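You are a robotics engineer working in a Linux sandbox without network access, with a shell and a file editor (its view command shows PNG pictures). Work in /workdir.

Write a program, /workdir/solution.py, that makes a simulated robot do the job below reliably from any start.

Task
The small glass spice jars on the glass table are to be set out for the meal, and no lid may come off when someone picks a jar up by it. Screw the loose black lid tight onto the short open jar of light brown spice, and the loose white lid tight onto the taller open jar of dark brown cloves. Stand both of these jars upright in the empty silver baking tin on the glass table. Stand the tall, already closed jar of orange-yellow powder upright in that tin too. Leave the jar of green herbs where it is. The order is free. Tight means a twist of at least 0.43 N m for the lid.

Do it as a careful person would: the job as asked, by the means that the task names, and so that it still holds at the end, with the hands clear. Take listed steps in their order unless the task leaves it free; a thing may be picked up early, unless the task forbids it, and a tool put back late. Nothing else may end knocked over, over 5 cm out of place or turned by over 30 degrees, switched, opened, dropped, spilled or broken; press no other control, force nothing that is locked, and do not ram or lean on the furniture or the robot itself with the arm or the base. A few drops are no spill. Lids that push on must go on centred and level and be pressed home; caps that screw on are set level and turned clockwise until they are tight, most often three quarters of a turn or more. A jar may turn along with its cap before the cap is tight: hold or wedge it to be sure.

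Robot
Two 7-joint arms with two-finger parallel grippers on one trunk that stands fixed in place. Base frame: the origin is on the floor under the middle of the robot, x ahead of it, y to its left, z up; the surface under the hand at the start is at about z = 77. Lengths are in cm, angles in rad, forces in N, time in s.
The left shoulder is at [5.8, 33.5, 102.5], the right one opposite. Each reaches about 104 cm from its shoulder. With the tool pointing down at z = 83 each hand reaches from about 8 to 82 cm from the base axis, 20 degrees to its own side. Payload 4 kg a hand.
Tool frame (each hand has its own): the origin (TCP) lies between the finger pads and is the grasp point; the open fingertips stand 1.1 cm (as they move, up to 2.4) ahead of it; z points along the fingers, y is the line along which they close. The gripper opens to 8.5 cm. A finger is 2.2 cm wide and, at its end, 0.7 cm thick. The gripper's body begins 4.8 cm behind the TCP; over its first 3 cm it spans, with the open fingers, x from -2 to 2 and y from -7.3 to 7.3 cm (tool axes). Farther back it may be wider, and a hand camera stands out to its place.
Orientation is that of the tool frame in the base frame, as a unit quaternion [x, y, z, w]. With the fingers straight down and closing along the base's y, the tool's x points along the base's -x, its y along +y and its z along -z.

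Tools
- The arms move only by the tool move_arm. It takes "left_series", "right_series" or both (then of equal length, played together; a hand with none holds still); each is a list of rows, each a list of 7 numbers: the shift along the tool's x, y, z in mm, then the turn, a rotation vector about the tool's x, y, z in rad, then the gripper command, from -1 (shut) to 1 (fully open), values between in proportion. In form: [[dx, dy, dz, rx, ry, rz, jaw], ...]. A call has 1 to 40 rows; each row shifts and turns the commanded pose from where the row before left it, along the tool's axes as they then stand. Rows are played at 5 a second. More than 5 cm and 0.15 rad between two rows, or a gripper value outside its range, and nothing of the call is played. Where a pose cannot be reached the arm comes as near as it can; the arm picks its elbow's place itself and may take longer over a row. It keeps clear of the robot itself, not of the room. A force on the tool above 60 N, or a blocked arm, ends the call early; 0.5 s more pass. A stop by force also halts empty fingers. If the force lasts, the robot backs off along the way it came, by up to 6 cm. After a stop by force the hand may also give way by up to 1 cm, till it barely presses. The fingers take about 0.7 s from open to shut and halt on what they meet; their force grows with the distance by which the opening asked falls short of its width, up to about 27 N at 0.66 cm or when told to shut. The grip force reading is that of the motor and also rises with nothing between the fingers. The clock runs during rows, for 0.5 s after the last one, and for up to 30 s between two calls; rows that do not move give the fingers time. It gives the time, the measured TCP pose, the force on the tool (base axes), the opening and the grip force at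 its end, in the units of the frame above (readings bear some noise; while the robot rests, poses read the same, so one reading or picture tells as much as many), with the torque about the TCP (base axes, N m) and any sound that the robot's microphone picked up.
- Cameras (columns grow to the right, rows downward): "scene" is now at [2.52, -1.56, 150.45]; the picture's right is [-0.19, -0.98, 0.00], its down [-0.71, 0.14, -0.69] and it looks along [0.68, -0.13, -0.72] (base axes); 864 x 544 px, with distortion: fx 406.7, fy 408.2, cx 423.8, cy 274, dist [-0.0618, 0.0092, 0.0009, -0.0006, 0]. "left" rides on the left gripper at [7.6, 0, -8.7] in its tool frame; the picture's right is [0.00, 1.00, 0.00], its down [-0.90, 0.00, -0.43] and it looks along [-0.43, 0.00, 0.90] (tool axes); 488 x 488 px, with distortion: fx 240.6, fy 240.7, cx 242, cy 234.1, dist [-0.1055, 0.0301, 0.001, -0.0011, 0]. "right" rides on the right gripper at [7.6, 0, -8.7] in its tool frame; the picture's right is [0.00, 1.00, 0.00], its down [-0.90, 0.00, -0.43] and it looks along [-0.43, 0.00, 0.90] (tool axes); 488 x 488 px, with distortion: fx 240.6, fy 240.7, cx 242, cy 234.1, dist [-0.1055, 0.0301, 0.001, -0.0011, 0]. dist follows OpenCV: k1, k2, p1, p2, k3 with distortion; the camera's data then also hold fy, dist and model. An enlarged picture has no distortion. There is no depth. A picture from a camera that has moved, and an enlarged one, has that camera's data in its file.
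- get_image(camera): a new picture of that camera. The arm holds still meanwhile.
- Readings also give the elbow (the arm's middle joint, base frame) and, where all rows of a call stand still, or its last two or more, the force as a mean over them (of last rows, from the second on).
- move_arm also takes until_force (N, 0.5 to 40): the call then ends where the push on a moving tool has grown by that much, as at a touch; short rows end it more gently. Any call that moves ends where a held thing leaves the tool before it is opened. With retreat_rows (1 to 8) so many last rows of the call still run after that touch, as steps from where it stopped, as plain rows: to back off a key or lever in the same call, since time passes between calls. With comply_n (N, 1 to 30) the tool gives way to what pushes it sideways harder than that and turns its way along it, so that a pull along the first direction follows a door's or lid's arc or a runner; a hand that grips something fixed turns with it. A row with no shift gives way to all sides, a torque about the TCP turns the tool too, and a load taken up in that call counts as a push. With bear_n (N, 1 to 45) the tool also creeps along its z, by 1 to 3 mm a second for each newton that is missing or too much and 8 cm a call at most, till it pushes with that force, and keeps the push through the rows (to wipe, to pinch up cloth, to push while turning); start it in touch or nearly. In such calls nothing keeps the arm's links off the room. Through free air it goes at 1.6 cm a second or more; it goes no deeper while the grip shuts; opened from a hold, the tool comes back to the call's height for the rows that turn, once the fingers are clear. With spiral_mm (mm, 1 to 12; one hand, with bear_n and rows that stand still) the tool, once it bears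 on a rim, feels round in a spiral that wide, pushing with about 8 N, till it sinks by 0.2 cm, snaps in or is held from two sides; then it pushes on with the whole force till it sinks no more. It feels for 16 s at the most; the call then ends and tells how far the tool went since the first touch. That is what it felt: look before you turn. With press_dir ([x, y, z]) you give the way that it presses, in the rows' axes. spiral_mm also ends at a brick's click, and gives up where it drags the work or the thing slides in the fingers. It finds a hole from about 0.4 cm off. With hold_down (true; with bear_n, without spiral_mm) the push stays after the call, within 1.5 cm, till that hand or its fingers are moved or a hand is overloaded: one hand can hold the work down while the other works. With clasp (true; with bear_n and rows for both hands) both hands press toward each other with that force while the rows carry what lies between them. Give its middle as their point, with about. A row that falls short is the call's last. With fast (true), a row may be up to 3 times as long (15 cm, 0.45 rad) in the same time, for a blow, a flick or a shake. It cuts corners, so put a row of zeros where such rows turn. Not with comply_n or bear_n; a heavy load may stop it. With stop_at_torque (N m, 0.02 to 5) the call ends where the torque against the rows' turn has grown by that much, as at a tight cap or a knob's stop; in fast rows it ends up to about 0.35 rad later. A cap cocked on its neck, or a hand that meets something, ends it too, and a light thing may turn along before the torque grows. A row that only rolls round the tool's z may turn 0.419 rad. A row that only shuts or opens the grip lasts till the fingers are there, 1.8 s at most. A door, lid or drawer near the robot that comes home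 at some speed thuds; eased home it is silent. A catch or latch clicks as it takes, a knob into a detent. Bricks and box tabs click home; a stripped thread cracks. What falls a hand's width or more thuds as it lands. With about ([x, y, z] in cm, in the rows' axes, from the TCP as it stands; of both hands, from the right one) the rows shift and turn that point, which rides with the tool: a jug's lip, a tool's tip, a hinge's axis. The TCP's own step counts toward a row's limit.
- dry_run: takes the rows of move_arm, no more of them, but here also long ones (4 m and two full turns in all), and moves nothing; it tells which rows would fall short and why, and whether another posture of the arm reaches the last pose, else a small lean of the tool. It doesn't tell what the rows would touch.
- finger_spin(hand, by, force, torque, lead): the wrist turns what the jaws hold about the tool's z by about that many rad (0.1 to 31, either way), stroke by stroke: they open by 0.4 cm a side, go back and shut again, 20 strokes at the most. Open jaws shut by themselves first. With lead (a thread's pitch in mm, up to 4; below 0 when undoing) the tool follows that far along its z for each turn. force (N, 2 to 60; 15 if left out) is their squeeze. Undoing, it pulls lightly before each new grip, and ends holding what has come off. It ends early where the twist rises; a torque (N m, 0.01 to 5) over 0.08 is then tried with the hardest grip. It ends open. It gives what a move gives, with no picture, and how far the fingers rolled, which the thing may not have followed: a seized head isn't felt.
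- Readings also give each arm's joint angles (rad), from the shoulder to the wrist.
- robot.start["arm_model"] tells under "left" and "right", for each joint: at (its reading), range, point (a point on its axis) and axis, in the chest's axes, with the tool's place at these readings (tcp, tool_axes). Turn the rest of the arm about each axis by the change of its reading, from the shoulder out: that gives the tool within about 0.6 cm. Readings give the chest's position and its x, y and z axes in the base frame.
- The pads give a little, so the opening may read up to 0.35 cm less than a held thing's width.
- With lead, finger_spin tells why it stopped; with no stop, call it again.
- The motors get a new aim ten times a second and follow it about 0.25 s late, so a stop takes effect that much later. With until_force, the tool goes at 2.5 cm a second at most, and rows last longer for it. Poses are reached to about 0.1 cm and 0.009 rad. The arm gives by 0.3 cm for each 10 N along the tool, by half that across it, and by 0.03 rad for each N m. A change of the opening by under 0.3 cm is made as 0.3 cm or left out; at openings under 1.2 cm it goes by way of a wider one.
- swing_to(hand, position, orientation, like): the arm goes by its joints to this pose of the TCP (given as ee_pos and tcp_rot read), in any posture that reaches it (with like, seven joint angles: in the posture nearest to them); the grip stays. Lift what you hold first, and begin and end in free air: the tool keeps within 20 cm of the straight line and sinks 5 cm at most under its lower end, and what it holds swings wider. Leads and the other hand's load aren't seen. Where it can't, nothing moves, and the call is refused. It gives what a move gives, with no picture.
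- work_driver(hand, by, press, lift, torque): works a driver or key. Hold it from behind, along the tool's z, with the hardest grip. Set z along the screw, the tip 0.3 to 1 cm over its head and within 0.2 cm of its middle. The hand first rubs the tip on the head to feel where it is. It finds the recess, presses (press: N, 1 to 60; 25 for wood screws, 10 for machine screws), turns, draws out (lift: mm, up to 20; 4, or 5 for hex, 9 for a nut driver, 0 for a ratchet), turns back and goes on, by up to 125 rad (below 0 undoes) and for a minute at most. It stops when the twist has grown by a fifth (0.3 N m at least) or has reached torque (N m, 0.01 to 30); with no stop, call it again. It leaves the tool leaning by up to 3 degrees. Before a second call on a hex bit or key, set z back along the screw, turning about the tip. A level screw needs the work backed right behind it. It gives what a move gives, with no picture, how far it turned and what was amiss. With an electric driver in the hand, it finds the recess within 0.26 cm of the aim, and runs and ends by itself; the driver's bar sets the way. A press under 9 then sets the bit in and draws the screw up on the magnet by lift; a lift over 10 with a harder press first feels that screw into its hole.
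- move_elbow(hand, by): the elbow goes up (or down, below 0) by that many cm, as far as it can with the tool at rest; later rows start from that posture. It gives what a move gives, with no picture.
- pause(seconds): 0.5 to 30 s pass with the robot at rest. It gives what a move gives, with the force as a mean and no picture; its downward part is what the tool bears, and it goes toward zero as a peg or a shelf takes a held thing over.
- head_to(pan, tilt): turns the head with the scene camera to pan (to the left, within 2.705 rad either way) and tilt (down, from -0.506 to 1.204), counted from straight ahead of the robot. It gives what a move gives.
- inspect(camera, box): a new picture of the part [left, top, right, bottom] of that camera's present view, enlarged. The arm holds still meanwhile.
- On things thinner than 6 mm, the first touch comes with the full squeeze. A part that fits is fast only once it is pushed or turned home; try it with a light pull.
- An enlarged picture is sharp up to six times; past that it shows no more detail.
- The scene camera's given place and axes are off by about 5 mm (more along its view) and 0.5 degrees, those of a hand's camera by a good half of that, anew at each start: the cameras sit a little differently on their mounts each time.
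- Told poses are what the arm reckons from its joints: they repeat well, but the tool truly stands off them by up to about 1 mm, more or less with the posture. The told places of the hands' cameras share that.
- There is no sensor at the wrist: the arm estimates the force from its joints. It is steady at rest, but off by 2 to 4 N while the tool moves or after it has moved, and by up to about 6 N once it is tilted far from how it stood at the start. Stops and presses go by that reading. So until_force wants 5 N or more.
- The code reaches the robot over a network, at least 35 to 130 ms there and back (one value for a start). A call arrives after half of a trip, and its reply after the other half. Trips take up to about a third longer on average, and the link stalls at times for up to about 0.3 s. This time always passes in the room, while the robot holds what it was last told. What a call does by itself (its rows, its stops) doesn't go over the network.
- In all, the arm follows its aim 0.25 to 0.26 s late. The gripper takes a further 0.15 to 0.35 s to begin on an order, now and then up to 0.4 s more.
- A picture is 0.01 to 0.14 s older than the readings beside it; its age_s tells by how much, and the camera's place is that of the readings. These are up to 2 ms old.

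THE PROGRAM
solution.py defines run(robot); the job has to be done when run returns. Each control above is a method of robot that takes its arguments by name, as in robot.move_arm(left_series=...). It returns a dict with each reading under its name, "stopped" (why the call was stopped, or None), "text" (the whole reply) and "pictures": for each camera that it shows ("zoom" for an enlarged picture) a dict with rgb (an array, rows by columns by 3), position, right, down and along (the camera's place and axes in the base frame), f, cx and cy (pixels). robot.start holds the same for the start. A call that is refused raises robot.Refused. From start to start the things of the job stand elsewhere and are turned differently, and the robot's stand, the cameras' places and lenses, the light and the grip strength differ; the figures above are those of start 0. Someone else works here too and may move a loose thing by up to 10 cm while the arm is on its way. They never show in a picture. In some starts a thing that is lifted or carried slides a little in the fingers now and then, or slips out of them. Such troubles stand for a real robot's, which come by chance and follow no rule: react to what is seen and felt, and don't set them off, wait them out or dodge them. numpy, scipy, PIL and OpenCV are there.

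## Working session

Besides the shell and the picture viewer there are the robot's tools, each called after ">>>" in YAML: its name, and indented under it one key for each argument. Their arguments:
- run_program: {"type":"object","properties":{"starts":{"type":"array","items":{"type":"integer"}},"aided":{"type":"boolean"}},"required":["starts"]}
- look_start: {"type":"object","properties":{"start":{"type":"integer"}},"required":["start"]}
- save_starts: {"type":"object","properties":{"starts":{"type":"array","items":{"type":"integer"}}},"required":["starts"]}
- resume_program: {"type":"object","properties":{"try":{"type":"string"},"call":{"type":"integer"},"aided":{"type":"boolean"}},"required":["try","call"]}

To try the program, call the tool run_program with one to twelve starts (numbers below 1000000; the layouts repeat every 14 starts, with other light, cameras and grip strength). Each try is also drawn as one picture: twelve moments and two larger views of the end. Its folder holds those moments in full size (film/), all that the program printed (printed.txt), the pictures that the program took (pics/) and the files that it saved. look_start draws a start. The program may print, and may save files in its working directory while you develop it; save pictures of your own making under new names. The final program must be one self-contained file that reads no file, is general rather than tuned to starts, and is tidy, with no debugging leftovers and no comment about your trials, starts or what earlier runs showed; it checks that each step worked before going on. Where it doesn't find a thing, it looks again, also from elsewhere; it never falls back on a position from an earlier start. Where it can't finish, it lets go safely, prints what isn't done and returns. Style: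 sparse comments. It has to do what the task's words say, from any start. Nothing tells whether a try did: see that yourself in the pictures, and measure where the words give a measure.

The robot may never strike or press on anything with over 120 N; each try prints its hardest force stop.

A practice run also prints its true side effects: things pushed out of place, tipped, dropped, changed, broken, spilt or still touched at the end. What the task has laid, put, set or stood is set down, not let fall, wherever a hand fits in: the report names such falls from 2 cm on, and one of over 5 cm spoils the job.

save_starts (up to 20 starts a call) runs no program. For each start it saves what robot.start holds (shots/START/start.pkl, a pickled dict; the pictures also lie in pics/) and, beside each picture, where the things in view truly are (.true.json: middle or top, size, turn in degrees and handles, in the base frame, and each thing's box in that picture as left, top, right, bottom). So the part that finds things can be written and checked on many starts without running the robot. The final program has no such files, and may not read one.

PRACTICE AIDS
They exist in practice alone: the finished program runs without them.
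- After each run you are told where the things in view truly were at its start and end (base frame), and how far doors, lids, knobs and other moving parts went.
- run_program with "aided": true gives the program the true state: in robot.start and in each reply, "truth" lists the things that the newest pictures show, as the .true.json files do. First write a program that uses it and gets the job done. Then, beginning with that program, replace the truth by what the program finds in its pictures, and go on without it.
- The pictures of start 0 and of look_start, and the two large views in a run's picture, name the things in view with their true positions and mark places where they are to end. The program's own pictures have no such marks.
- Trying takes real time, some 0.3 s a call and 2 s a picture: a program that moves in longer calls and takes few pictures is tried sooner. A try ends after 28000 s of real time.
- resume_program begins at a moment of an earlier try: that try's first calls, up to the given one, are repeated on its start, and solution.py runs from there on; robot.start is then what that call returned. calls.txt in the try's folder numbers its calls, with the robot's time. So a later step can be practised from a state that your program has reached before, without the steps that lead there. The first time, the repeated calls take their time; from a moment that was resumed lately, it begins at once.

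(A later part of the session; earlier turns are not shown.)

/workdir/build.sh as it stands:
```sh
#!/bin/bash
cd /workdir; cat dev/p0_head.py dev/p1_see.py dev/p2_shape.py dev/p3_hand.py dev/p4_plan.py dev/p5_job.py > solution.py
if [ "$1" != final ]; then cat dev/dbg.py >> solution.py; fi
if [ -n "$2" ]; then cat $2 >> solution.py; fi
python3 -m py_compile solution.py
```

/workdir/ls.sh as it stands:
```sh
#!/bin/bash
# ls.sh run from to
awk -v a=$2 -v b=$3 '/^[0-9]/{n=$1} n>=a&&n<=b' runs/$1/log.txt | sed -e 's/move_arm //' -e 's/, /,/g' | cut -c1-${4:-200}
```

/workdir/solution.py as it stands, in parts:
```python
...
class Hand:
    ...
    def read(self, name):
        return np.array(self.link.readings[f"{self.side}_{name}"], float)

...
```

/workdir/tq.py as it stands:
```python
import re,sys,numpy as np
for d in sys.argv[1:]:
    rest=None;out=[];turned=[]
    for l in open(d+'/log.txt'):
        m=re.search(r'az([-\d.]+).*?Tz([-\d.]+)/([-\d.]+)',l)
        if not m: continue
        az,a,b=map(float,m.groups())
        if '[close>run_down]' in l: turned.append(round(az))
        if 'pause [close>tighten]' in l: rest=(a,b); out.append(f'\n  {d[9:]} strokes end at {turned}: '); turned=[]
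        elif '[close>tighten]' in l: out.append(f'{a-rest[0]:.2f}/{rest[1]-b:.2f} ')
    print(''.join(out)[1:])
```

```bash
cd /workdir; grep -h "RUN_DOWN\|FAKE" runs/018_*/log.txt; for s in 31 40 36; do for n in $(grep -B8 '!!!.*slipped' runs/018_start$s/log.txt | grep -o '^[0-9]* pause' | cut -d' ' -f1 | awk 'NR%2==1'); do echo "== $s"; ./ls.sh 018_start$s $((n-4)) $((n+3)) 150; done; done; python3 tq.py runs/018_*
```

```text
FAKE MOVE jar of orange-yellow powder [64.26 -4.04] [58.32 -5.58]
FAKE MOVE white lid [43.82 -1.52] [47.14 -5.35]
RUN_DOWN 257.783739664099
RUN_DOWN 238.59876420005872
FAKE MOVE jar of light brown spice [60.1 -1.9] [61.94 -9.59]
RUN_DOWN 257.94735891181466
FAKE MOVE jar of orange-yellow powder [ 60.34 -12.86] [ 54.22 -10.09]
FAKE MOVE white lid [44.1 -1.1] [48.29 -2.35]
RUN_DOWN 261.1324812214798
RUN_DOWN 233.7601502795779
FAKE MOVE jar of light brown spice [58.15 -4.13] [50.63  0.66]
RUN_DOWN 260.433952034542
FAKE MOVE jar of orange-yellow powder [61.32 -7.82] [57.59 -5.11]
FAKE MOVE white lid [50.96 -1.24] [59.88 -1.67]
RUN_DOWN 257.4455643951079
RUN_DOWN 235.9575641271019
FAKE MOVE jar of light brown spice [61.77  2.38] [63.55  6.84]
RUN_DOWN 262.65740680714595
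FAKE MOVE jar of orange-yellow powder [64.4  -3.76] [62.77  2.53]
FAKE MOVE white lid [43.96 -1.24] [48.15 -2.49]
RUN_DOWN 256.854111882852
RUN_DOWN 235.55799509863093
FAKE MOVE jar of light brown spice [60.05 -1.99] [52.52  2.81]
RUN_DOWN 260.54381264795023
== 31
201 get_image [stow>transfer>take>spot>look] 
    search jar of orange-yellow powder (array([70.74,19.01]),1.1411211609840393)
    search jar of cloves (array([58.03, 8.28]),1.1644474387168884)
    pinpoint jar of cloves [58.    8.24]
    search jar of herbs (array([88.54,-8.32]),0.2)
    search jar of light brown spice (array([62.92,-6.5 ]),0.27736532688140836)
202 [stow>transfer>take>move] t371.1 l p[57.97,8.23,83.46] az3.7 ln30.3 F[2.1,1.9,0.3] Tz0.02/0.01 g8.05/0.1 J[ 1.   0.7  0.6  1.9 -0.4  0.2 -0.3] unt
203 [stow>transfer>take>grip>set_gap] t372.9 l p[57.98,8.2,83.47] az3.6 ln30.3 F[1.9,2.6,0.3] Tz-0.06/-0.03 g5.11/36.4 J[ 1.   0.7  0.6  1.9 -0.4  0.2
    TRUTH clove[57.5,8.2,81.6]T0inl[-1.36 -0.02  1.37] lid[57.5,8.2,85.9]T0inl[ 0.81 -0.04 -2.34]
204 [stow>transfer>carry>move] t374.6 l p[57.91,8.12,85.76] az3.6 ln30.4 F[2.3,0.7,0.8] Tz-0.16/-0.03 g4.75/23.6 J[ 1.1  0.7  0.7  1.8 -0.4  0.3 -0.3]
205 pause [stow>transfer>carry>move>check_load] t375.6 l p[57.94,8.18,85.75] az3.5 ln30.0 F[2.6,0.5,1.8] Tz-0.09/-0.01 g4.75/35.9 J[ 1.1  0.7  0.7  1.
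206 [stow>transfer>carry>move>check_load] t376.9 l p[57.9,8.22,85.75] az3.7 ln29.9 F[1.9,3.3,-1.0] Tz-0.18/-0.01 g4.75/35.7 J[ 1.1  0.7  0.7  1.8 -0.4
207 [stow>transfer>carry>move>check_load>set_gap] t378.3 l p[57.93,8.22,85.76] az3.7 ln29.9 F[2.2,3.6,-1.0] Tz-0.08/0.0 g8.48/0.1 J[ 1.1  0.7  0.7  1.
208 pause [stow>transfer>carry>move>check_load] t379.9 l p[57.93,8.21,85.75] az3.6 ln29.9 F[2.1,3.8,-0.9] Tz-0.08/-0.02 g8.48/0.1 J[ 1.1  0.7  0.7  1.
!!! the jar of cloves slipped from the left hand
== 40
32 [stow>transfer>carry>move] t54.2 l p[64.45,-3.63,87.4] az-32.8 ln9.9 F[0.6,-0.3,-3.3] Tz-0.21/-0.1 g5.16/39.1 J[ 0.6  0.9 -0.   1.  -0.   1.1  0. ]
    TRUTH turme[64.4,-3.6,84.9]T0inl[-0.49 -0.    2.45]
33 [stow>transfer>carry>move] t56.0 l p[65.6,0.14,87.32] az-29.3 ln10.2 F[-0.4,-0.5,-1.9] Tz0.13/-0.09 g5.16/39.8 J[ 0.5  0.9  0.   1.  -0.   1.   0. 
    TRUTH turme[65.6,0.2,84.8]T0inl[-0.47 -0.05  2.48]
34 [stow>transfer>carry>move] t57.5 l p[65.63,0.1,89.35] az-29.4 ln10.2 F[-0.6,0.7,-2.5] Tz-0.08/-0.09 g5.16/39.7 J[ 0.5  0.9  0.   1.  -0.   1.1  0. 
    TRUTH turme[65.6,0.2,86.9]T0inl[-0.51 -0.07  2.4 ]
35 [stow>transfer>carry>move] t61.2 l p[69.6,12.55,89.28] az-18.5 ln9.9 F[0.2,0.0,0.0] Tz-0.09/-0.09 g5.04/38.8 J[ 0.3  0.9  0.   1.1 -0.   1.1  0. ] 
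    TRUTH turme[69.9,12.3,85.0]T8inl[-0.38  0.15  4.28]
36 pause [stow>transfer>carry>move>check_load] t62.3 l p[69.58,12.52,89.28] az-18.5 ln9.9 F[0.1,0.0,0.0] Tz-0.09/-0.09 g5.04/39.2 J[ 0.3  0.9  0.   1.
37 [stow>transfer>carry>move>check_load] t65.6 l p[69.7,12.54,87.48] az-18.5 ln10.0 F[-0.3,1.0,1.0] Tz-0.04/-0.09 g5.04/38.9 J[ 0.3  0.9  0.   1.1 -0.
    TRUTH turme[70.1,12.3,83.2]T8inl[-0.29  0.11  4.29]
38 [stow>transfer>carry>move>check_load>set_gap] t66.9 l p[69.62,12.55,87.46] az-18.1 ln10.1 F[-0.2,0.3,0.2] Tz0.09/-0.1 g8.52/0.0 J[ 0.3  0.9  0.   1
    TRUTH turme[69.1,12.1,83.0]T0
39 pause [stow>transfer>carry>move>check_load] t68.5 l p[69.62,12.55,87.47] az-18.1 ln10.1 F[-0.3,0.3,0.2] Tz0.09/-0.1 g8.52/0.0 J[ 0.3  0.9  0.   1.1
!!! the jar of orange-yellow powder slipped from the left hand
== 40
388 get_image [stow>transfer>take>spot>look] 
    search jar of orange-yellow powder (array([63.36, 6.83]),0.5876216292381287)
    search jar of cloves (array([81.53, 7.78]),0.2)
    search jar of herbs (array([89.24,-8.88]),0.2)
    search jar of light brown spice (array([60.  ,-2.01]),1.1483737349510192)
    pinpoint jar of light brown spice [60.07 -2.03]
389 [stow>transfer>take>move] t692.4 r p[60.1,-1.97,80.9] az30.4 ln29.8 F[-3.2,0.4,2.9] Tz0.0/-0.16 g8.04/0.1 J[ 0.5  0.7  0.   1.8 -0.2  0.1  0.2] un
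390 [stow>transfer>take>grip>set_gap] t694.2 r p[60.17,-1.95,80.87] az30.4 ln29.8 F[-2.7,0.6,2.3] Tz-0.02/-0.13 g5.0/38.9 J[ 0.5  0.8  0.   1.8 -0.2  
391 [stow>transfer>carry>move] t695.9 r p[60.19,-1.94,83.26] az30.4 ln29.9 F[-3.2,-0.6,4.4] Tz-0.02/-0.24 g4.8/29.4 J[ 0.5  0.7  0.   1.8 -0.2  0.2  0
    TRUTH cumin[60.6,-1.6,80.4]T0inr[-0.97 -0.08  2.74] lid[60.6,-1.6,83.5]T0inr[ 0.58 -0.09  0.05]
392 pause [stow>transfer>carry>move>check_load] t696.9 l p[42.0,39.88,108.18] az-59.8 ln0.4 F[0.0,0.4,-1.3] Tz-0.01/-0.11 g7.08/0.0 J[-0.9  0.2 -0.8  
    TRUTH cumin[60.8,-1.5,80.4]T0inr[-0.95 -0.09  3.11] lid[60.8,-1.5,83.5]T0inr[ 0.6  -0.07  0.43]
393 [stow>transfer>carry>move>check_load] t698.3 r p[60.22,-1.91,83.69] az30.4 ln30.3 F[-2.0,-0.8,4.7] Tz-0.03/-0.09 g4.4/29.6 J[ 0.6  0.7  0.   1.8 -
    TRUTH lid[61.0,-1.4,83.5]T1inr[ 0.71 -0.05  0.63]
394 [stow>transfer>carry>move>check_load>set_gap] t700.1 r p[60.11,-1.98,83.57] az30.4 ln29.7 F[-2.2,0.0,2.3] Tz-0.04/-0.2 g8.52/0.1 J[ 0.5  0.7  0.  
395 pause [stow>transfer>carry>move>check_load] t701.7 l p[42.01,39.88,108.17] az-59.8 ln0.4 F[-0.2,0.3,-1.4] Tz-0.04/-0.21 g7.08/0.1 J[-0.9  0.2 -0.8
!!! the jar of light brown spice slipped from the right hand
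== 36
401 [stow>transfer>carry>move] t770.8 r p[61.59,2.29,83.26] az32.6 ln29.9 F[-0.1,0.2,-1.6] Tz-0.13/0.13 g5.12/37.4 J[ 0.5  0.8 -0.1  1.6  0.4  0.2 -0.
    TRUTH cumin[61.7,2.3,82.6]T0inr[-0.24  0.05  0.62] lid[61.7,2.3,85.7]T0inr[ 1.3   0.05 -2.07]
402 [stow>transfer>carry>move] t773.0 r p[66.69,5.31,83.1] az32.5 ln29.8 F[-0.6,-0.4,-1.2] Tz-0.13/0.19 g5.12/37.1 J[ 0.4  0.9 -0.2  1.4  0.4  0.4 -0.
    TRUTH cumin[66.7,5.3,82.5]T0inr[-0.3   0.02  0.52] lid[66.7,5.3,85.6]T0inr[ 1.25  0.01 -2.17]
403 [stow>transfer>carry>move] t774.4 r p[66.7,5.25,85.23] az32.5 ln30.1 F[-0.3,-1.1,-1.8] Tz-0.13/0.15 g5.12/37.6 J[ 0.4  0.8 -0.2  1.4  0.4  0.4 -0.
    TRUTH cumin[66.8,5.2,84.6]T0inr[-0.27  0.1   0.57] lid[66.8,5.2,87.7]T0inr[ 1.29  0.09 -2.11]
404 [stow>transfer>carry>move] t777.8 r p[75.62,10.62,85.1] az32.6 ln29.9 F[-0.8,0.1,-0.1] Tz-0.14/0.18 g5.0/35.0 J[ 0.5  1.1 -0.3  0.8  0.3  0.7 -0.2
    TRUTH cumin[75.6,10.5,84.5]T1inr[-0.37  0.09  0.48] lid[75.6,10.5,87.6]T1inr[ 1.17  0.09 -2.21]
405 pause [stow>transfer>carry>move>check_load] t778.9 l p[42.08,39.93,107.98] az-60.1 ln0.2 F[1.0,-0.5,-0.1] Tz-0.13/0.11 g7.08/0.1 J[-0.7  0.2 -0.6 
406 [stow>transfer>carry>move>check_load] t784.0 r p[75.67,10.61,81.48] az32.5 ln29.9 F[-0.2,0.4,2.2] Tz-0.14/0.16 g5.0/34.4 J[ 0.5  1.1 -0.3  0.9  0.
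    TRUTH cumin[75.6,10.5,80.8]T1inr[-0.44  0.05  0.53] lid[75.7,10.5,83.9]T1inr[ 1.18  0.11 -2.11]
407 [stow>transfer>carry>move>check_load>set_gap] t785.4 r p[75.58,10.61,81.47] az32.5 ln29.9 F[0.5,0.5,0.8] Tz-0.14/0.19 g8.53/0.0 J[ 0.5  1.1 -0.3  
    TRUTH lid[75.5,10.5,83.9]T0
408 pause [stow>transfer>carry>move>check_load] t787.1 l p[42.07,39.93,107.98] az-60.1 ln0.2 F[0.9,-0.4,-0.1] Tz-0.14/0.19 g7.08/0.1 J[-0.7  0.2 -0.6 
!!! the jar of light brown spice slipped from the right hand
  start26 strokes end at []: 0.44/0.30 0.58/0.48 0.59/0.50 0.62/0.54 0.60/0.58 0.68/0.64 0.66/0.64 0.65/0.64 0.59/0.67 0.62/0.66 0.66/0.65 0.90/0.77 
  start26 strokes end at []: 0.25/0.35 0.46/0.67 0.46/0.71 0.57/0.75 0.62/0.76 0.65/0.80 0.61/0.81 0.62/0.77 0.61/0.75 0.88/1.07 
  start31 strokes end at []: 0.42/0.22 0.70/0.53 0.53/0.53 0.66/0.55 0.72/0.60 0.77/0.64 0.90/0.68 0.82/0.73 0.83/0.74 0.81/0.78 0.81/0.75 1.01/0.74 
  start31 strokes end at []: 0.30/0.36 0.35/0.56 0.61/0.64 0.68/0.70 0.77/0.69 0.70/0.66 0.66/0.70 0.62/0.69 0.95/0.96 
  start36 strokes end at []: 0.49/0.45 0.60/0.58 0.72/0.63 0.76/0.67 0.68/0.80 0.87/0.87 
  start36 strokes end at []: 0.31/0.37 0.64/0.65 0.57/0.66 0.53/0.65 0.64/0.60 0.54/0.47 0.79/0.97 
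  start40 strokes end at []: 0.29/0.35 0.55/0.58 0.52/0.62 0.42/0.69 0.45/0.71 0.46/0.75 0.64/0.79 0.84/0.84 
  start40 strokes end at []: 0.52/0.17 0.58/0.37 0.85/0.38 0.74/0.42 0.90/0.43 0.78/0.46 0.83/0.52 0.73/0.50 1.07/0.68 
```

View /workdir/runs/018_start40/film.png

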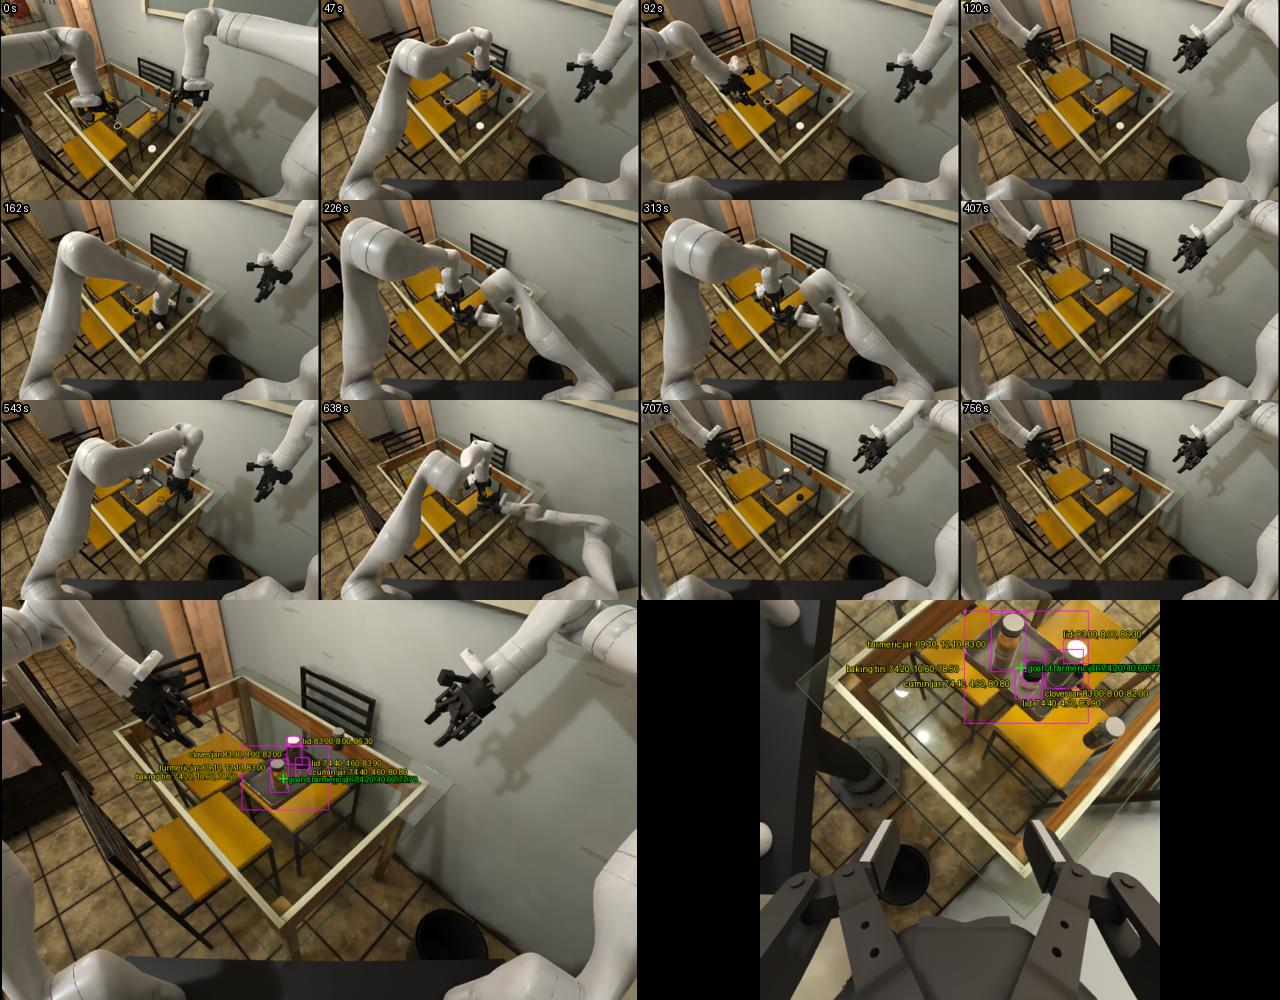

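```bash
cd /workdir && ./build.sh final && wc -l solution.py && awk 'length>100' solution.py; grep -n "#" solution.py; grep -n "open(\|truth\|LOG\|imwrite\|pickle" solution.py; python3 - <<'EOF'
import ast,re
src=open('/workdir/solution.py').read(); t=ast.parse(src)
names=[n.name for n in ast.walk(t) if isinstance(n,(ast.FunctionDef,ast.ClassDef))]
names+=[x.id for n in t.body if isinstance(n,ast.Assign) for tg in n.targets for x in ast.walk(tg) if isinstance(x,ast.Name)]
names+=[a.asname or a.name for n in t.body if isinstance(n,(ast.Import,ast.ImportFrom)) for a in n.names]
print('unused:',[n for n in set(names) if len(re.findall(r'\b'+n+r'\b',src))<2])
EOF
cp solution.py /tmp/final_019.py
```

```text
1213 solution.py
56:    shade: int  # of its lid or neck ring: 1 white, 0 grey, -1 black
58:    lid: "Thing" = None  # the loose lid that belongs on it
62:    top_up: bool = True  # None while it is in doubt
64:    xy: np.ndarray = None  # where it was last seen or left
65:    base: float = 0.0  # how high above the table it stands
126:# ---------------------------------------------------------------- seeing
336:# ---------------------------------------------------------------- the hands' shape
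424:# ---------------------------------------------------------------- moving
611:# ---------------------------------------------------------------- planning
774:# ---------------------------------------------------------------- the job
788:    # ---- looking
877:    # ---- taking and leaving
990:    # ---- lids
1044:    # ---- screwing
1072:        # The lid may have slid in the fingers, so its depth counts from a touch on the rim.
1174:    # ---- the whole
68:    def is_open(self):
unused: ['run']
```

>>> run_program:
  starts: [1054,2055,3056,4057,5058,6059,7060,8061,9062,10063,11064,12065]

```text
start 1054: the program ran to its end; ended at 572 s after 320 calls; force stops 0; side effects: none; picture: runs/019_start1054/film.png
truly, at the start (base frame, cm): cumin jar middle [65.2, -12.3, 80.4], turned 178.0 degrees; baking tin middle [74.2, 10.6, 78.5], turned 135.0 degrees; cloves jar middle [51.3, 15.9, 81.6], turned -172.0 degrees; turmeric jar middle [52.5, -8.0, 82.6], turned 18.0 degrees; lid middle [43.8, -1.4, 77.6], turned 135.0 degrees
truly, at the end (base frame, cm): cumin jar middle [69.2, 11.4, 80.8], turned -128.0 degrees; baking tin middle [74.2, 10.6, 78.5], turned 135.0 degrees; cloves jar middle [83.3, 8.1, 82.0], turned -170.0 degrees; turmeric jar middle [71.3, 19.2, 83.0], turned 47.0 degrees; lid middle [69.2, 11.4, 83.9], turned 86.0 degrees; lid middle [83.3, 8.1, 86.3], turned 17.0 degrees
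The white lid is tightened to 0.85 N m.
The black lid is tightened to 0.94 N m.

start 2055: the program ran to its end; ended at 747 s after 424 calls; force stops 0; side effects: none; picture: runs/019_start2055/film.png
truly, at the start (base frame, cm): cumin jar middle [71.1, -2.8, 80.4], turned 0.0 degrees; baking tin middle [74.2, 17.7, 78.5], turned 135.0 degrees; cloves jar middle [56.1, 26.0, 81.6], turned 5.0 degrees; turmeric jar middle [61.1, 2.7, 82.6], turned -63.0 degrees; lid middle [43.8, 5.7, 77.6], turned 135.0 degrees; lid middle [63.6, -14.1, 77.6], turned 135.0 degrees
truly, at the end (base frame, cm): cumin jar middle [79.7, 11.5, 80.8], turned 4.0 degrees; baking tin middle [74.2, 17.7, 78.5], turned 135.0 degrees; cloves jar middle [44.4, 5.5, 81.6], turned -142.0 degrees; turmeric jar middle [71.2, 25.7, 83.0], turned -41.0 degrees; lid middle [79.7, 11.5, 83.9], turned 14.0 degrees; lid middle [44.4, 5.5, 85.9], turned -122.0 degrees; oregano jar middle [90.5, -1.4, 81.1], turned 135.0 degrees
Looking again: the white lid came off again.
The black lid is tightened to 1.02 N m.
Looking again: the jar of cloves or its lid was not found.
Looking again: the jar of cloves or its lid was not found.
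Looking again: the jar of cloves or its lid was not found.
Looking again: the jar of cloves or its lid was not found.
Looking again: the jar of cloves or its lid was not found.
Looking again: the jar of cloves or its lid was not found.
Not done: the jar of cloves is not closed tight and in the tin.

start 3056: the program ran to its end; ended at 603 s after 326 calls; force stops 0; side effects: none; picture: runs/019_start3056/film.png
truly, at the start (base frame, cm): cumin jar middle [65.2, -12.3, 80.4], turned 178.0 degrees; baking tin middle [74.2, 10.6, 78.5], turned 135.0 degrees; cloves jar middle [51.3, 15.9, 81.6], turned -172.0 degrees; turmeric jar middle [52.5, -8.0, 82.6], turned 18.0 degrees; lid middle [43.8, -1.4, 77.6], turned 135.0 degrees
truly, at the end (base frame, cm): cumin jar middle [69.7, 9.4, 80.8], turned 174.0 degrees; baking tin middle [74.2, 10.6, 78.5], turned 135.0 degrees; cloves jar middle [82.5, 7.9, 82.0], turned -171.0 degrees; turmeric jar middle [71.3, 19.4, 83.0], turned 49.0 degrees; lid middle [69.7, 9.4, 83.9], turned 43.0 degrees; lid middle [82.5, 7.9, 86.3], turned 13.0 degrees
The white lid is tightened to 0.90 N m.
The black lid is tightened to 0.93 N m.

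start 4057: the program ran to its end; ended at 627 s after 341 calls; force stops 0; side effects: none; picture: runs/019_start4057/film.png
truly, at the start (base frame, cm): cumin jar middle [71.1, -2.8, 80.4], turned 0.0 degrees; baking tin middle [74.2, 17.7, 78.5], turned 135.0 degrees; cloves jar middle [56.1, 26.0, 81.6], turned 5.0 degrees; turmeric jar middle [61.1, 2.7, 82.6], turned -63.0 degrees; lid middle [43.8, 5.7, 77.6], turned 135.0 degrees; lid middle [63.6, -14.1, 77.6], turned 135.0 degrees
truly, at the end (base frame, cm): cumin jar middle [68.9, 17.3, 80.8], turned 66.0 degrees; baking tin middle [74.2, 17.7, 78.5], turned 135.0 degrees; cloves jar middle [83.2, 14.1, 82.0], turned 1.0 degrees; turmeric jar middle [71.8, 25.9, 83.0], turned -41.0 degrees; lid middle [68.9, 17.3, 83.9], turned 79.0 degrees; lid middle [83.2, 14.1, 86.3], turned 18.0 degrees
The white lid is tightened to 0.81 N m.
The black lid is tightened to 0.96 N m.

start 5058: the program ran to its end; ended at 583 s after 326 calls; force stops 0; side effects: none; picture: runs/019_start5058/film.png
truly, at the start (base frame, cm): cumin jar middle [65.2, -12.3, 80.4], turned 178.0 degrees; baking tin middle [74.2, 10.6, 78.5], turned 135.0 degrees; cloves jar middle [51.3, 15.9, 81.6], turned -172.0 degrees; turmeric jar middle [52.5, -8.0, 82.6], turned 18.0 degrees; lid middle [43.8, -1.4, 77.6], turned 135.0 degrees; lid middle [63.6, -21.2, 77.6], turned 135.0 degrees
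truly, at the end (base frame, cm): cumin jar middle [71.3, 7.7, 80.8], turned 171.0 degrees; baking tin middle [74.2, 10.6, 78.5], turned 135.0 degrees; cloves jar middle [82.4, 7.5, 82.0], turned -173.0 degrees; turmeric jar middle [71.1, 18.9, 83.0], turned 47.0 degrees; lid middle [71.3, 7.7, 83.9], turned 41.0 degrees; lid middle [82.4, 7.5, 86.3], turned 11.0 degrees
The white lid is tightened to 0.83 N m.
The black lid is tightened to 0.90 N m.

start 6059: the program ran to its end; ended at 659 s after 363 calls; force stops 0; side effects: none; picture: runs/019_start6059/film.png
truly, at the start (base frame, cm): cumin jar middle [71.1, -2.8, 80.4], turned 0.0 degrees; baking tin middle [74.2, 17.7, 78.5], turned 135.0 degrees; cloves jar middle [56.1, 26.0, 81.6], turned 5.0 degrees; turmeric jar middle [61.1, 2.7, 82.6], turned -63.0 degrees; lid middle [43.8, 5.7, 77.6], turned 135.0 degrees
truly, at the end (base frame, cm): cumin jar middle [68.2, 16.5, 80.8], turned 60.0 degrees; baking tin middle [74.2, 17.7, 78.5], turned 135.0 degrees; cloves jar middle [82.6, 14.2, 82.0], turned -3.0 degrees; turmeric jar middle [71.2, 25.7, 83.0], turned -39.0 degrees; lid middle [68.2, 16.5, 83.9], turned 38.0 degrees; lid middle [82.6, 14.2, 86.3], turned 17.0 degrees
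Looking again: the jar of orange-yellow powder slipped from the left hand.
The white lid is tightened to 0.81 N m.
The black lid is tightened to 0.79 N m.

start 7060: the program ran to its end; ended at 589 s after 314 calls; force stops 0; side effects: none; picture: runs/019_start7060/film.png
truly, at the start (base frame, cm): cumin jar middle [65.2, -12.3, 80.4], turned 178.0 degrees; baking tin middle [74.2, 10.6, 78.5], turned 135.0 degrees; cloves jar middle [51.3, 15.9, 81.6], turned -172.0 degrees; turmeric jar middle [52.5, -8.0, 82.6], turned 18.0 degrees; lid middle [43.8, -1.4, 77.6], turned 135.0 degrees; lid middle [63.6, -21.2, 77.6], turned 135.0 degrees
truly, at the end (base frame, cm): cumin jar middle [72.2, 5.8, 80.8], turned 170.0 degrees; baking tin middle [74.2, 10.6, 78.5], turned 135.0 degrees; cloves jar middle [82.1, 7.0, 82.0], turned -173.0 degrees; turmeric jar middle [71.3, 18.9, 83.0], turned 47.0 degrees; lid middle [72.2, 5.8, 83.9], turned 40.0 degrees; lid middle [82.1, 7.0, 86.3], turned 17.0 degrees
The white lid is tightened to 0.84 N m.
The black lid is tightened to 0.81 N m.

start 8061: the program ran to its end; ended at 645 s after 376 calls; force stops 0; side effects: none; picture: runs/019_start8061/film.png
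truly, at the start (base frame, cm): cumin jar middle [71.1, -2.8, 80.4], turned 0.0 degrees; baking tin middle [74.2, 17.7, 78.5], turned 135.0 degrees; cloves jar middle [56.1, 26.0, 81.6], turned 5.0 degrees; turmeric jar middle [61.1, 2.7, 82.6], turned -63.0 degrees; lid middle [43.8, 5.7, 77.6], turned 135.0 degrees; lid middle [63.6, -14.1, 77.6], turned 135.0 degrees
truly, at the end (base frame, cm): cumin jar middle [69.8, 16.0, 80.8], turned 54.0 degrees; baking tin middle [74.2, 17.7, 78.5], turned 135.0 degrees; cloves jar middle [82.7, 14.9, 82.0], turned -9.0 degrees; turmeric jar middle [71.4, 25.9, 83.0], turned -40.0 degrees; lid middle [69.8, 16.0, 83.9], turned 36.0 degrees; lid middle [82.7, 14.9, 86.3], turned 8.0 degrees
Looking again: the jar of orange-yellow powder has no level place to stand.
The white lid is tightened to 0.81 N m.
The black lid is tightened to 0.74 N m.

start 9062: the program ran to its end; ended at 590 s after 330 calls; force stops 0; side effects: none; picture: runs/019_start9062/film.png
truly, at the start (base frame, cm): cumin jar middle [65.2, -12.3, 80.4], turned 178.0 degrees; baking tin middle [74.2, 10.6, 78.5], turned 135.0 degrees; cloves jar middle [51.3, 15.9, 81.6], turned -172.0 degrees; turmeric jar middle [52.5, -8.0, 82.6], turned 18.0 degrees; lid middle [43.8, -1.4, 77.6], turned 135.0 degrees
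truly, at the end (base frame, cm): cumin jar middle [70.2, 9.2, 80.8], turned -177.0 degrees; baking tin middle [74.2, 10.6, 78.5], turned 135.0 degrees; cloves jar middle [82.5, 7.6, 82.0], turned -167.0 degrees; turmeric jar middle [71.3, 18.9, 83.0], turned 48.0 degrees; lid middle [70.2, 9.2, 83.9], turned 34.0 degrees; lid middle [82.5, 7.6, 86.3], turned 23.0 degrees
The white lid is tightened to 0.81 N m.
The black lid is tightened to 0.67 N m.

start 10063: the program ran to its end; ended at 762 s after 463 calls; force stops 0; side effects: none; picture: runs/019_start10063/film.png
truly, at the start (base frame, cm): cumin jar middle [71.1, -2.8, 80.4], turned 0.0 degrees; baking tin middle [74.2, 17.7, 78.5], turned 135.0 degrees; cloves jar middle [56.1, 26.0, 81.6], turned 5.0 degrees; turmeric jar middle [61.1, 2.7, 82.6], turned -63.0 degrees; lid middle [43.8, 5.7, 77.6], turned 135.0 degrees; lid middle [63.6, -14.1, 77.6], turned 135.0 degrees
truly, at the end (base frame, cm): cumin jar middle [73.0, 13.4, 80.8], turned 21.0 degrees; baking tin middle [74.2, 17.7, 78.5], turned 135.0 degrees; cloves jar middle [83.0, 14.7, 82.0], turned -7.0 degrees; turmeric jar middle [71.6, 26.0, 83.0], turned -36.0 degrees; lid middle [73.0, 13.4, 83.9], turned 26.0 degrees; lid middle [83.0, 14.7, 86.3], turned 6.0 degrees
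The white lid is tightened to 0.69 N m.
Looking again: the jar of cloves slipped from the left hand.
Looking again: the jar of cloves slipped from the left hand.
Looking again: the jar of light brown spice slipped from the right hand.
The black lid is tightened to 0.83 N m.
Looking again: the jar of light brown spice slipped from the left hand.
Looking again: the jar of cloves slipped from the left hand.

start 11064: the program ran to its end; ended at 620 s after 350 calls; force stops 0; side effects: none; picture: runs/019_start11064/film.png
truly, at the start (base frame, cm): cumin jar middle [65.2, -12.3, 80.4], turned 178.0 degrees; baking tin middle [74.2, 10.6, 78.5], turned 135.0 degrees; cloves jar middle [51.3, 15.9, 81.6], turned -172.0 degrees; turmeric jar middle [52.5, -8.0, 82.6], turned 18.0 degrees; lid middle [43.8, -1.4, 77.6], turned 135.0 degrees; lid middle [63.6, -21.2, 77.6], turned 135.0 degrees
truly, at the end (base frame, cm): cumin jar middle [70.3, 9.0, 80.8], turned 175.0 degrees; baking tin middle [74.2, 10.6, 78.5], turned 135.0 degrees; cloves jar middle [82.7, 7.4, 82.0], turned -172.0 degrees; turmeric jar middle [71.4, 18.8, 83.0], turned 48.0 degrees; lid middle [70.3, 9.0, 83.9], turned 29.0 degrees; lid middle [82.7, 7.4, 86.3], turned 17.0 degrees; oregano jar middle [90.5, -8.5, 81.1], turned 135.0 degrees
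The white lid is tightened to 0.82 N m.
The black lid is tightened to 0.69 N m.

start 12065: the program ran to its end; ended at 622 s after 353 calls; force stops 0; side effects: none; picture: runs/019_start12065/film.png
truly, at the start (base frame, cm): cumin jar middle [71.1, -2.8, 80.4], turned 0.0 degrees; baking tin middle [74.2, 17.7, 78.5], turned 135.0 degrees; cloves jar middle [56.1, 26.0, 81.6], turned 5.0 degrees; turmeric jar middle [61.1, 2.7, 82.6], turned -63.0 degrees; lid middle [43.8, 5.7, 77.6], turned 135.0 degrees; lid middle [63.6, -14.1, 77.6], turned 135.0 degrees
truly, at the end (base frame, cm): cumin jar middle [70.4, 16.0, 80.8], turned 53.0 degrees; baking tin middle [74.2, 17.7, 78.5], turned 135.0 degrees; cloves jar middle [83.2, 13.7, 82.0], turned -11.0 degrees; turmeric jar middle [71.9, 25.6, 83.0], turned -41.0 degrees; lid middle [70.4, 16.0, 83.9], turned 68.0 degrees; lid middle [83.2, 13.7, 86.3], turned -2.0 degrees
The white lid is tightened to 0.78 N m.
The black lid is tightened to 0.74 N m.
```

View /workdir/runs/019_start2055/film.png

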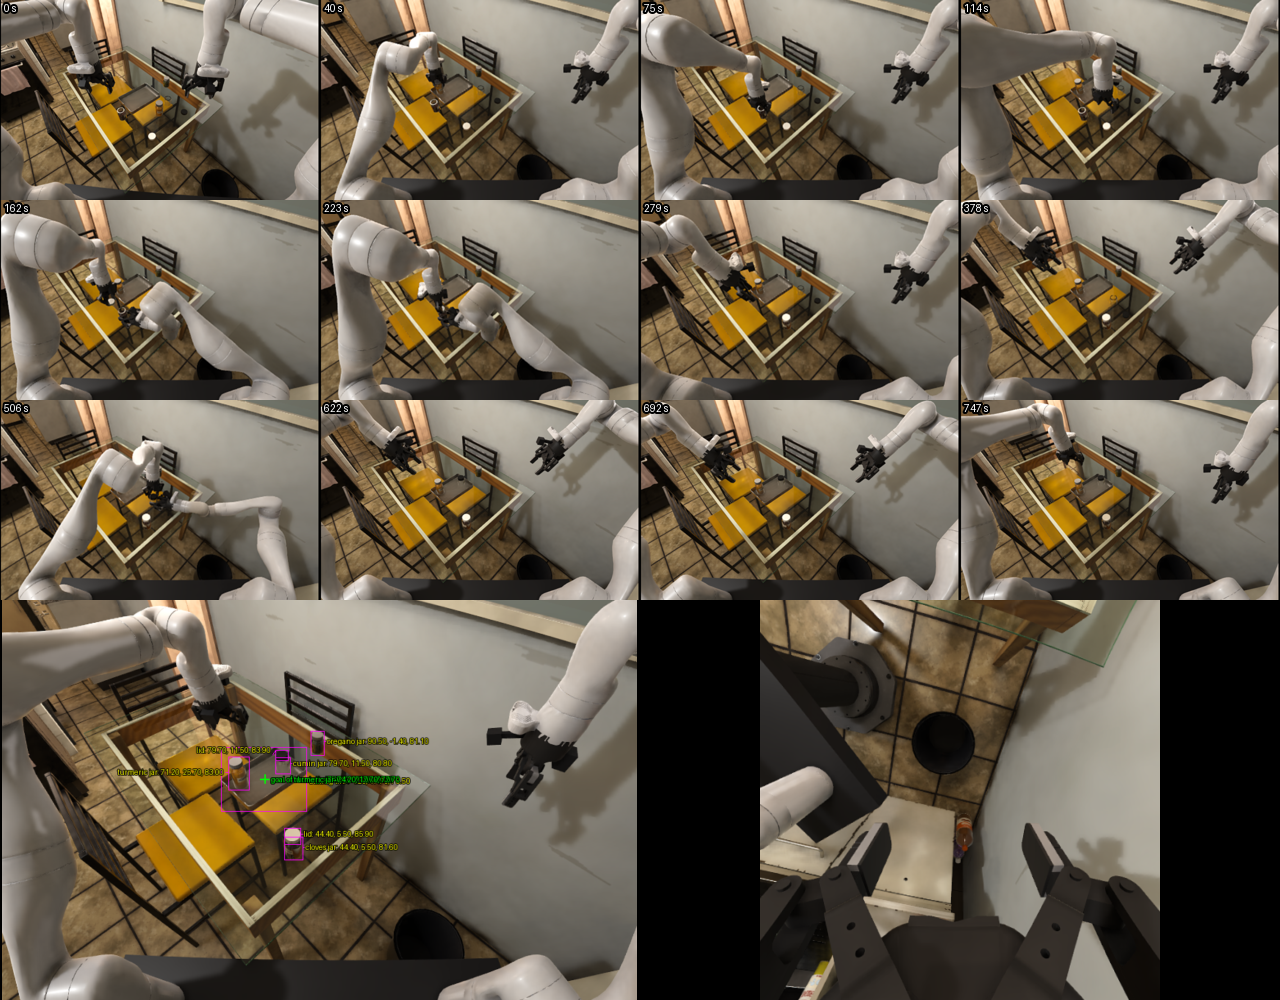

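```bash
cd /workdir; ls runs/019_start2055/pics | grep png | sed -n '1,200p' | tr '\n' ' ' | cut -c1-2500; echo; cat camlib.py
```

```text
000_left.png 000_right.png 000_scene.png 002_left.png 003_right.png 005_scene.png 006_zoom.png 011_left.png 015_left.png 030_left.png 034_left.png 035_right.png 037_scene.png 038_zoom.png 043_left.png 047_left.png 060_left.png 062_left.png 063_right.png 065_scene.png 066_zoom.png 070_left.png 073_left.png 076_left.png 079_left.png 083_left.png 103_right.png 172_left.png 173_right.png 175_scene.png 176_zoom.png 178_left.png 179_right.png 181_left.png 182_right.png 186_left.png 190_right.png 194_right.png 205_right.png 207_left.png 208_right.png 210_scene.png 211_zoom.png 213_left.png 214_right.png 216_left.png 217_right.png 221_left.png 225_right.png 228_right.png 242_right.png 245_left.png 246_right.png 248_scene.png 249_zoom.png 251_left.png 252_right.png 254_left.png 255_right.png 259_left.png 261_left.png 263_left.png 265_left.png 268_left.png 271_left.png 287_right.png 344_left.png 345_right.png 347_scene.png 348_zoom.png 350_left.png 351_right.png 353_left.png 354_right.png 357_left.png 360_left.png 364_left.png 376_left.png 378_left.png 379_right.png 381_scene.png 382_zoom.png 384_left.png 385_right.png 387_left.png 388_right.png 391_left.png 393_left.png 394_right.png 396_scene.png 397_zoom.png 399_left.png 400_right.png 402_left.png 403_right.png 406_left.png 408_left.png 409_right.png 411_scene.png 412_zoom.png 414_left.png 415_right.png 417_left.png 418_right.png 421_left.png 423_left.png 424_right.png 426_scene.png 427_zoom.png 429_left.png 430_right.png 432_left.png 433_right.png 436_left.png 438_left.png 439_right.png 441_scene.png 442_zoom.png 444_left.png 445_right.png 447_left.png 448_right.png 451_left.png 453_left.png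 454_right.png 456_scene.png 457_zoom.png 459_left.png 460_right.png 462_left.png 463_right.png 466_left.png 

import json,cv2,numpy as np
def load(path):
    c=json.load(open(path.replace('.png','.json'))); c['rgb']=cv2.imread(path)[:,:,::-1].copy()
    for k in ('position','right','down','along','dist'):
        if k in c: c[k]=np.array(c[k],float)
    return c
def ray(c,u,v):
    K=np.array([[c['f'],0,c['cx']],[0,c.get('fy',c['f']),c['cy']],[0,0,1]])
    x,y=cv2.undistortPoints(np.array([[[u,v]]],float),K,c.get('dist',np.zeros(5)))[0,0]
    d=x*c['right']+y*c['down']+c['along']; return c['position'],d/np.linalg.norm(d)
def tri(*rays):
    A=sum(np.eye(3)-np.outer(d,d) for p,d in rays); b=sum((np.eye(3)-np.outer(d,d))@p for p,d in rays)
    X=np.linalg.solve(A,b); return X.round(1),[round(float(np.linalg.norm(np.cross(X-p,d))),2) for p,d in rays]
def onz(c,u,v,z):
    p,d=ray(c,u,v); return (p+d*(z-p[2])/d[2]).round(2)
```

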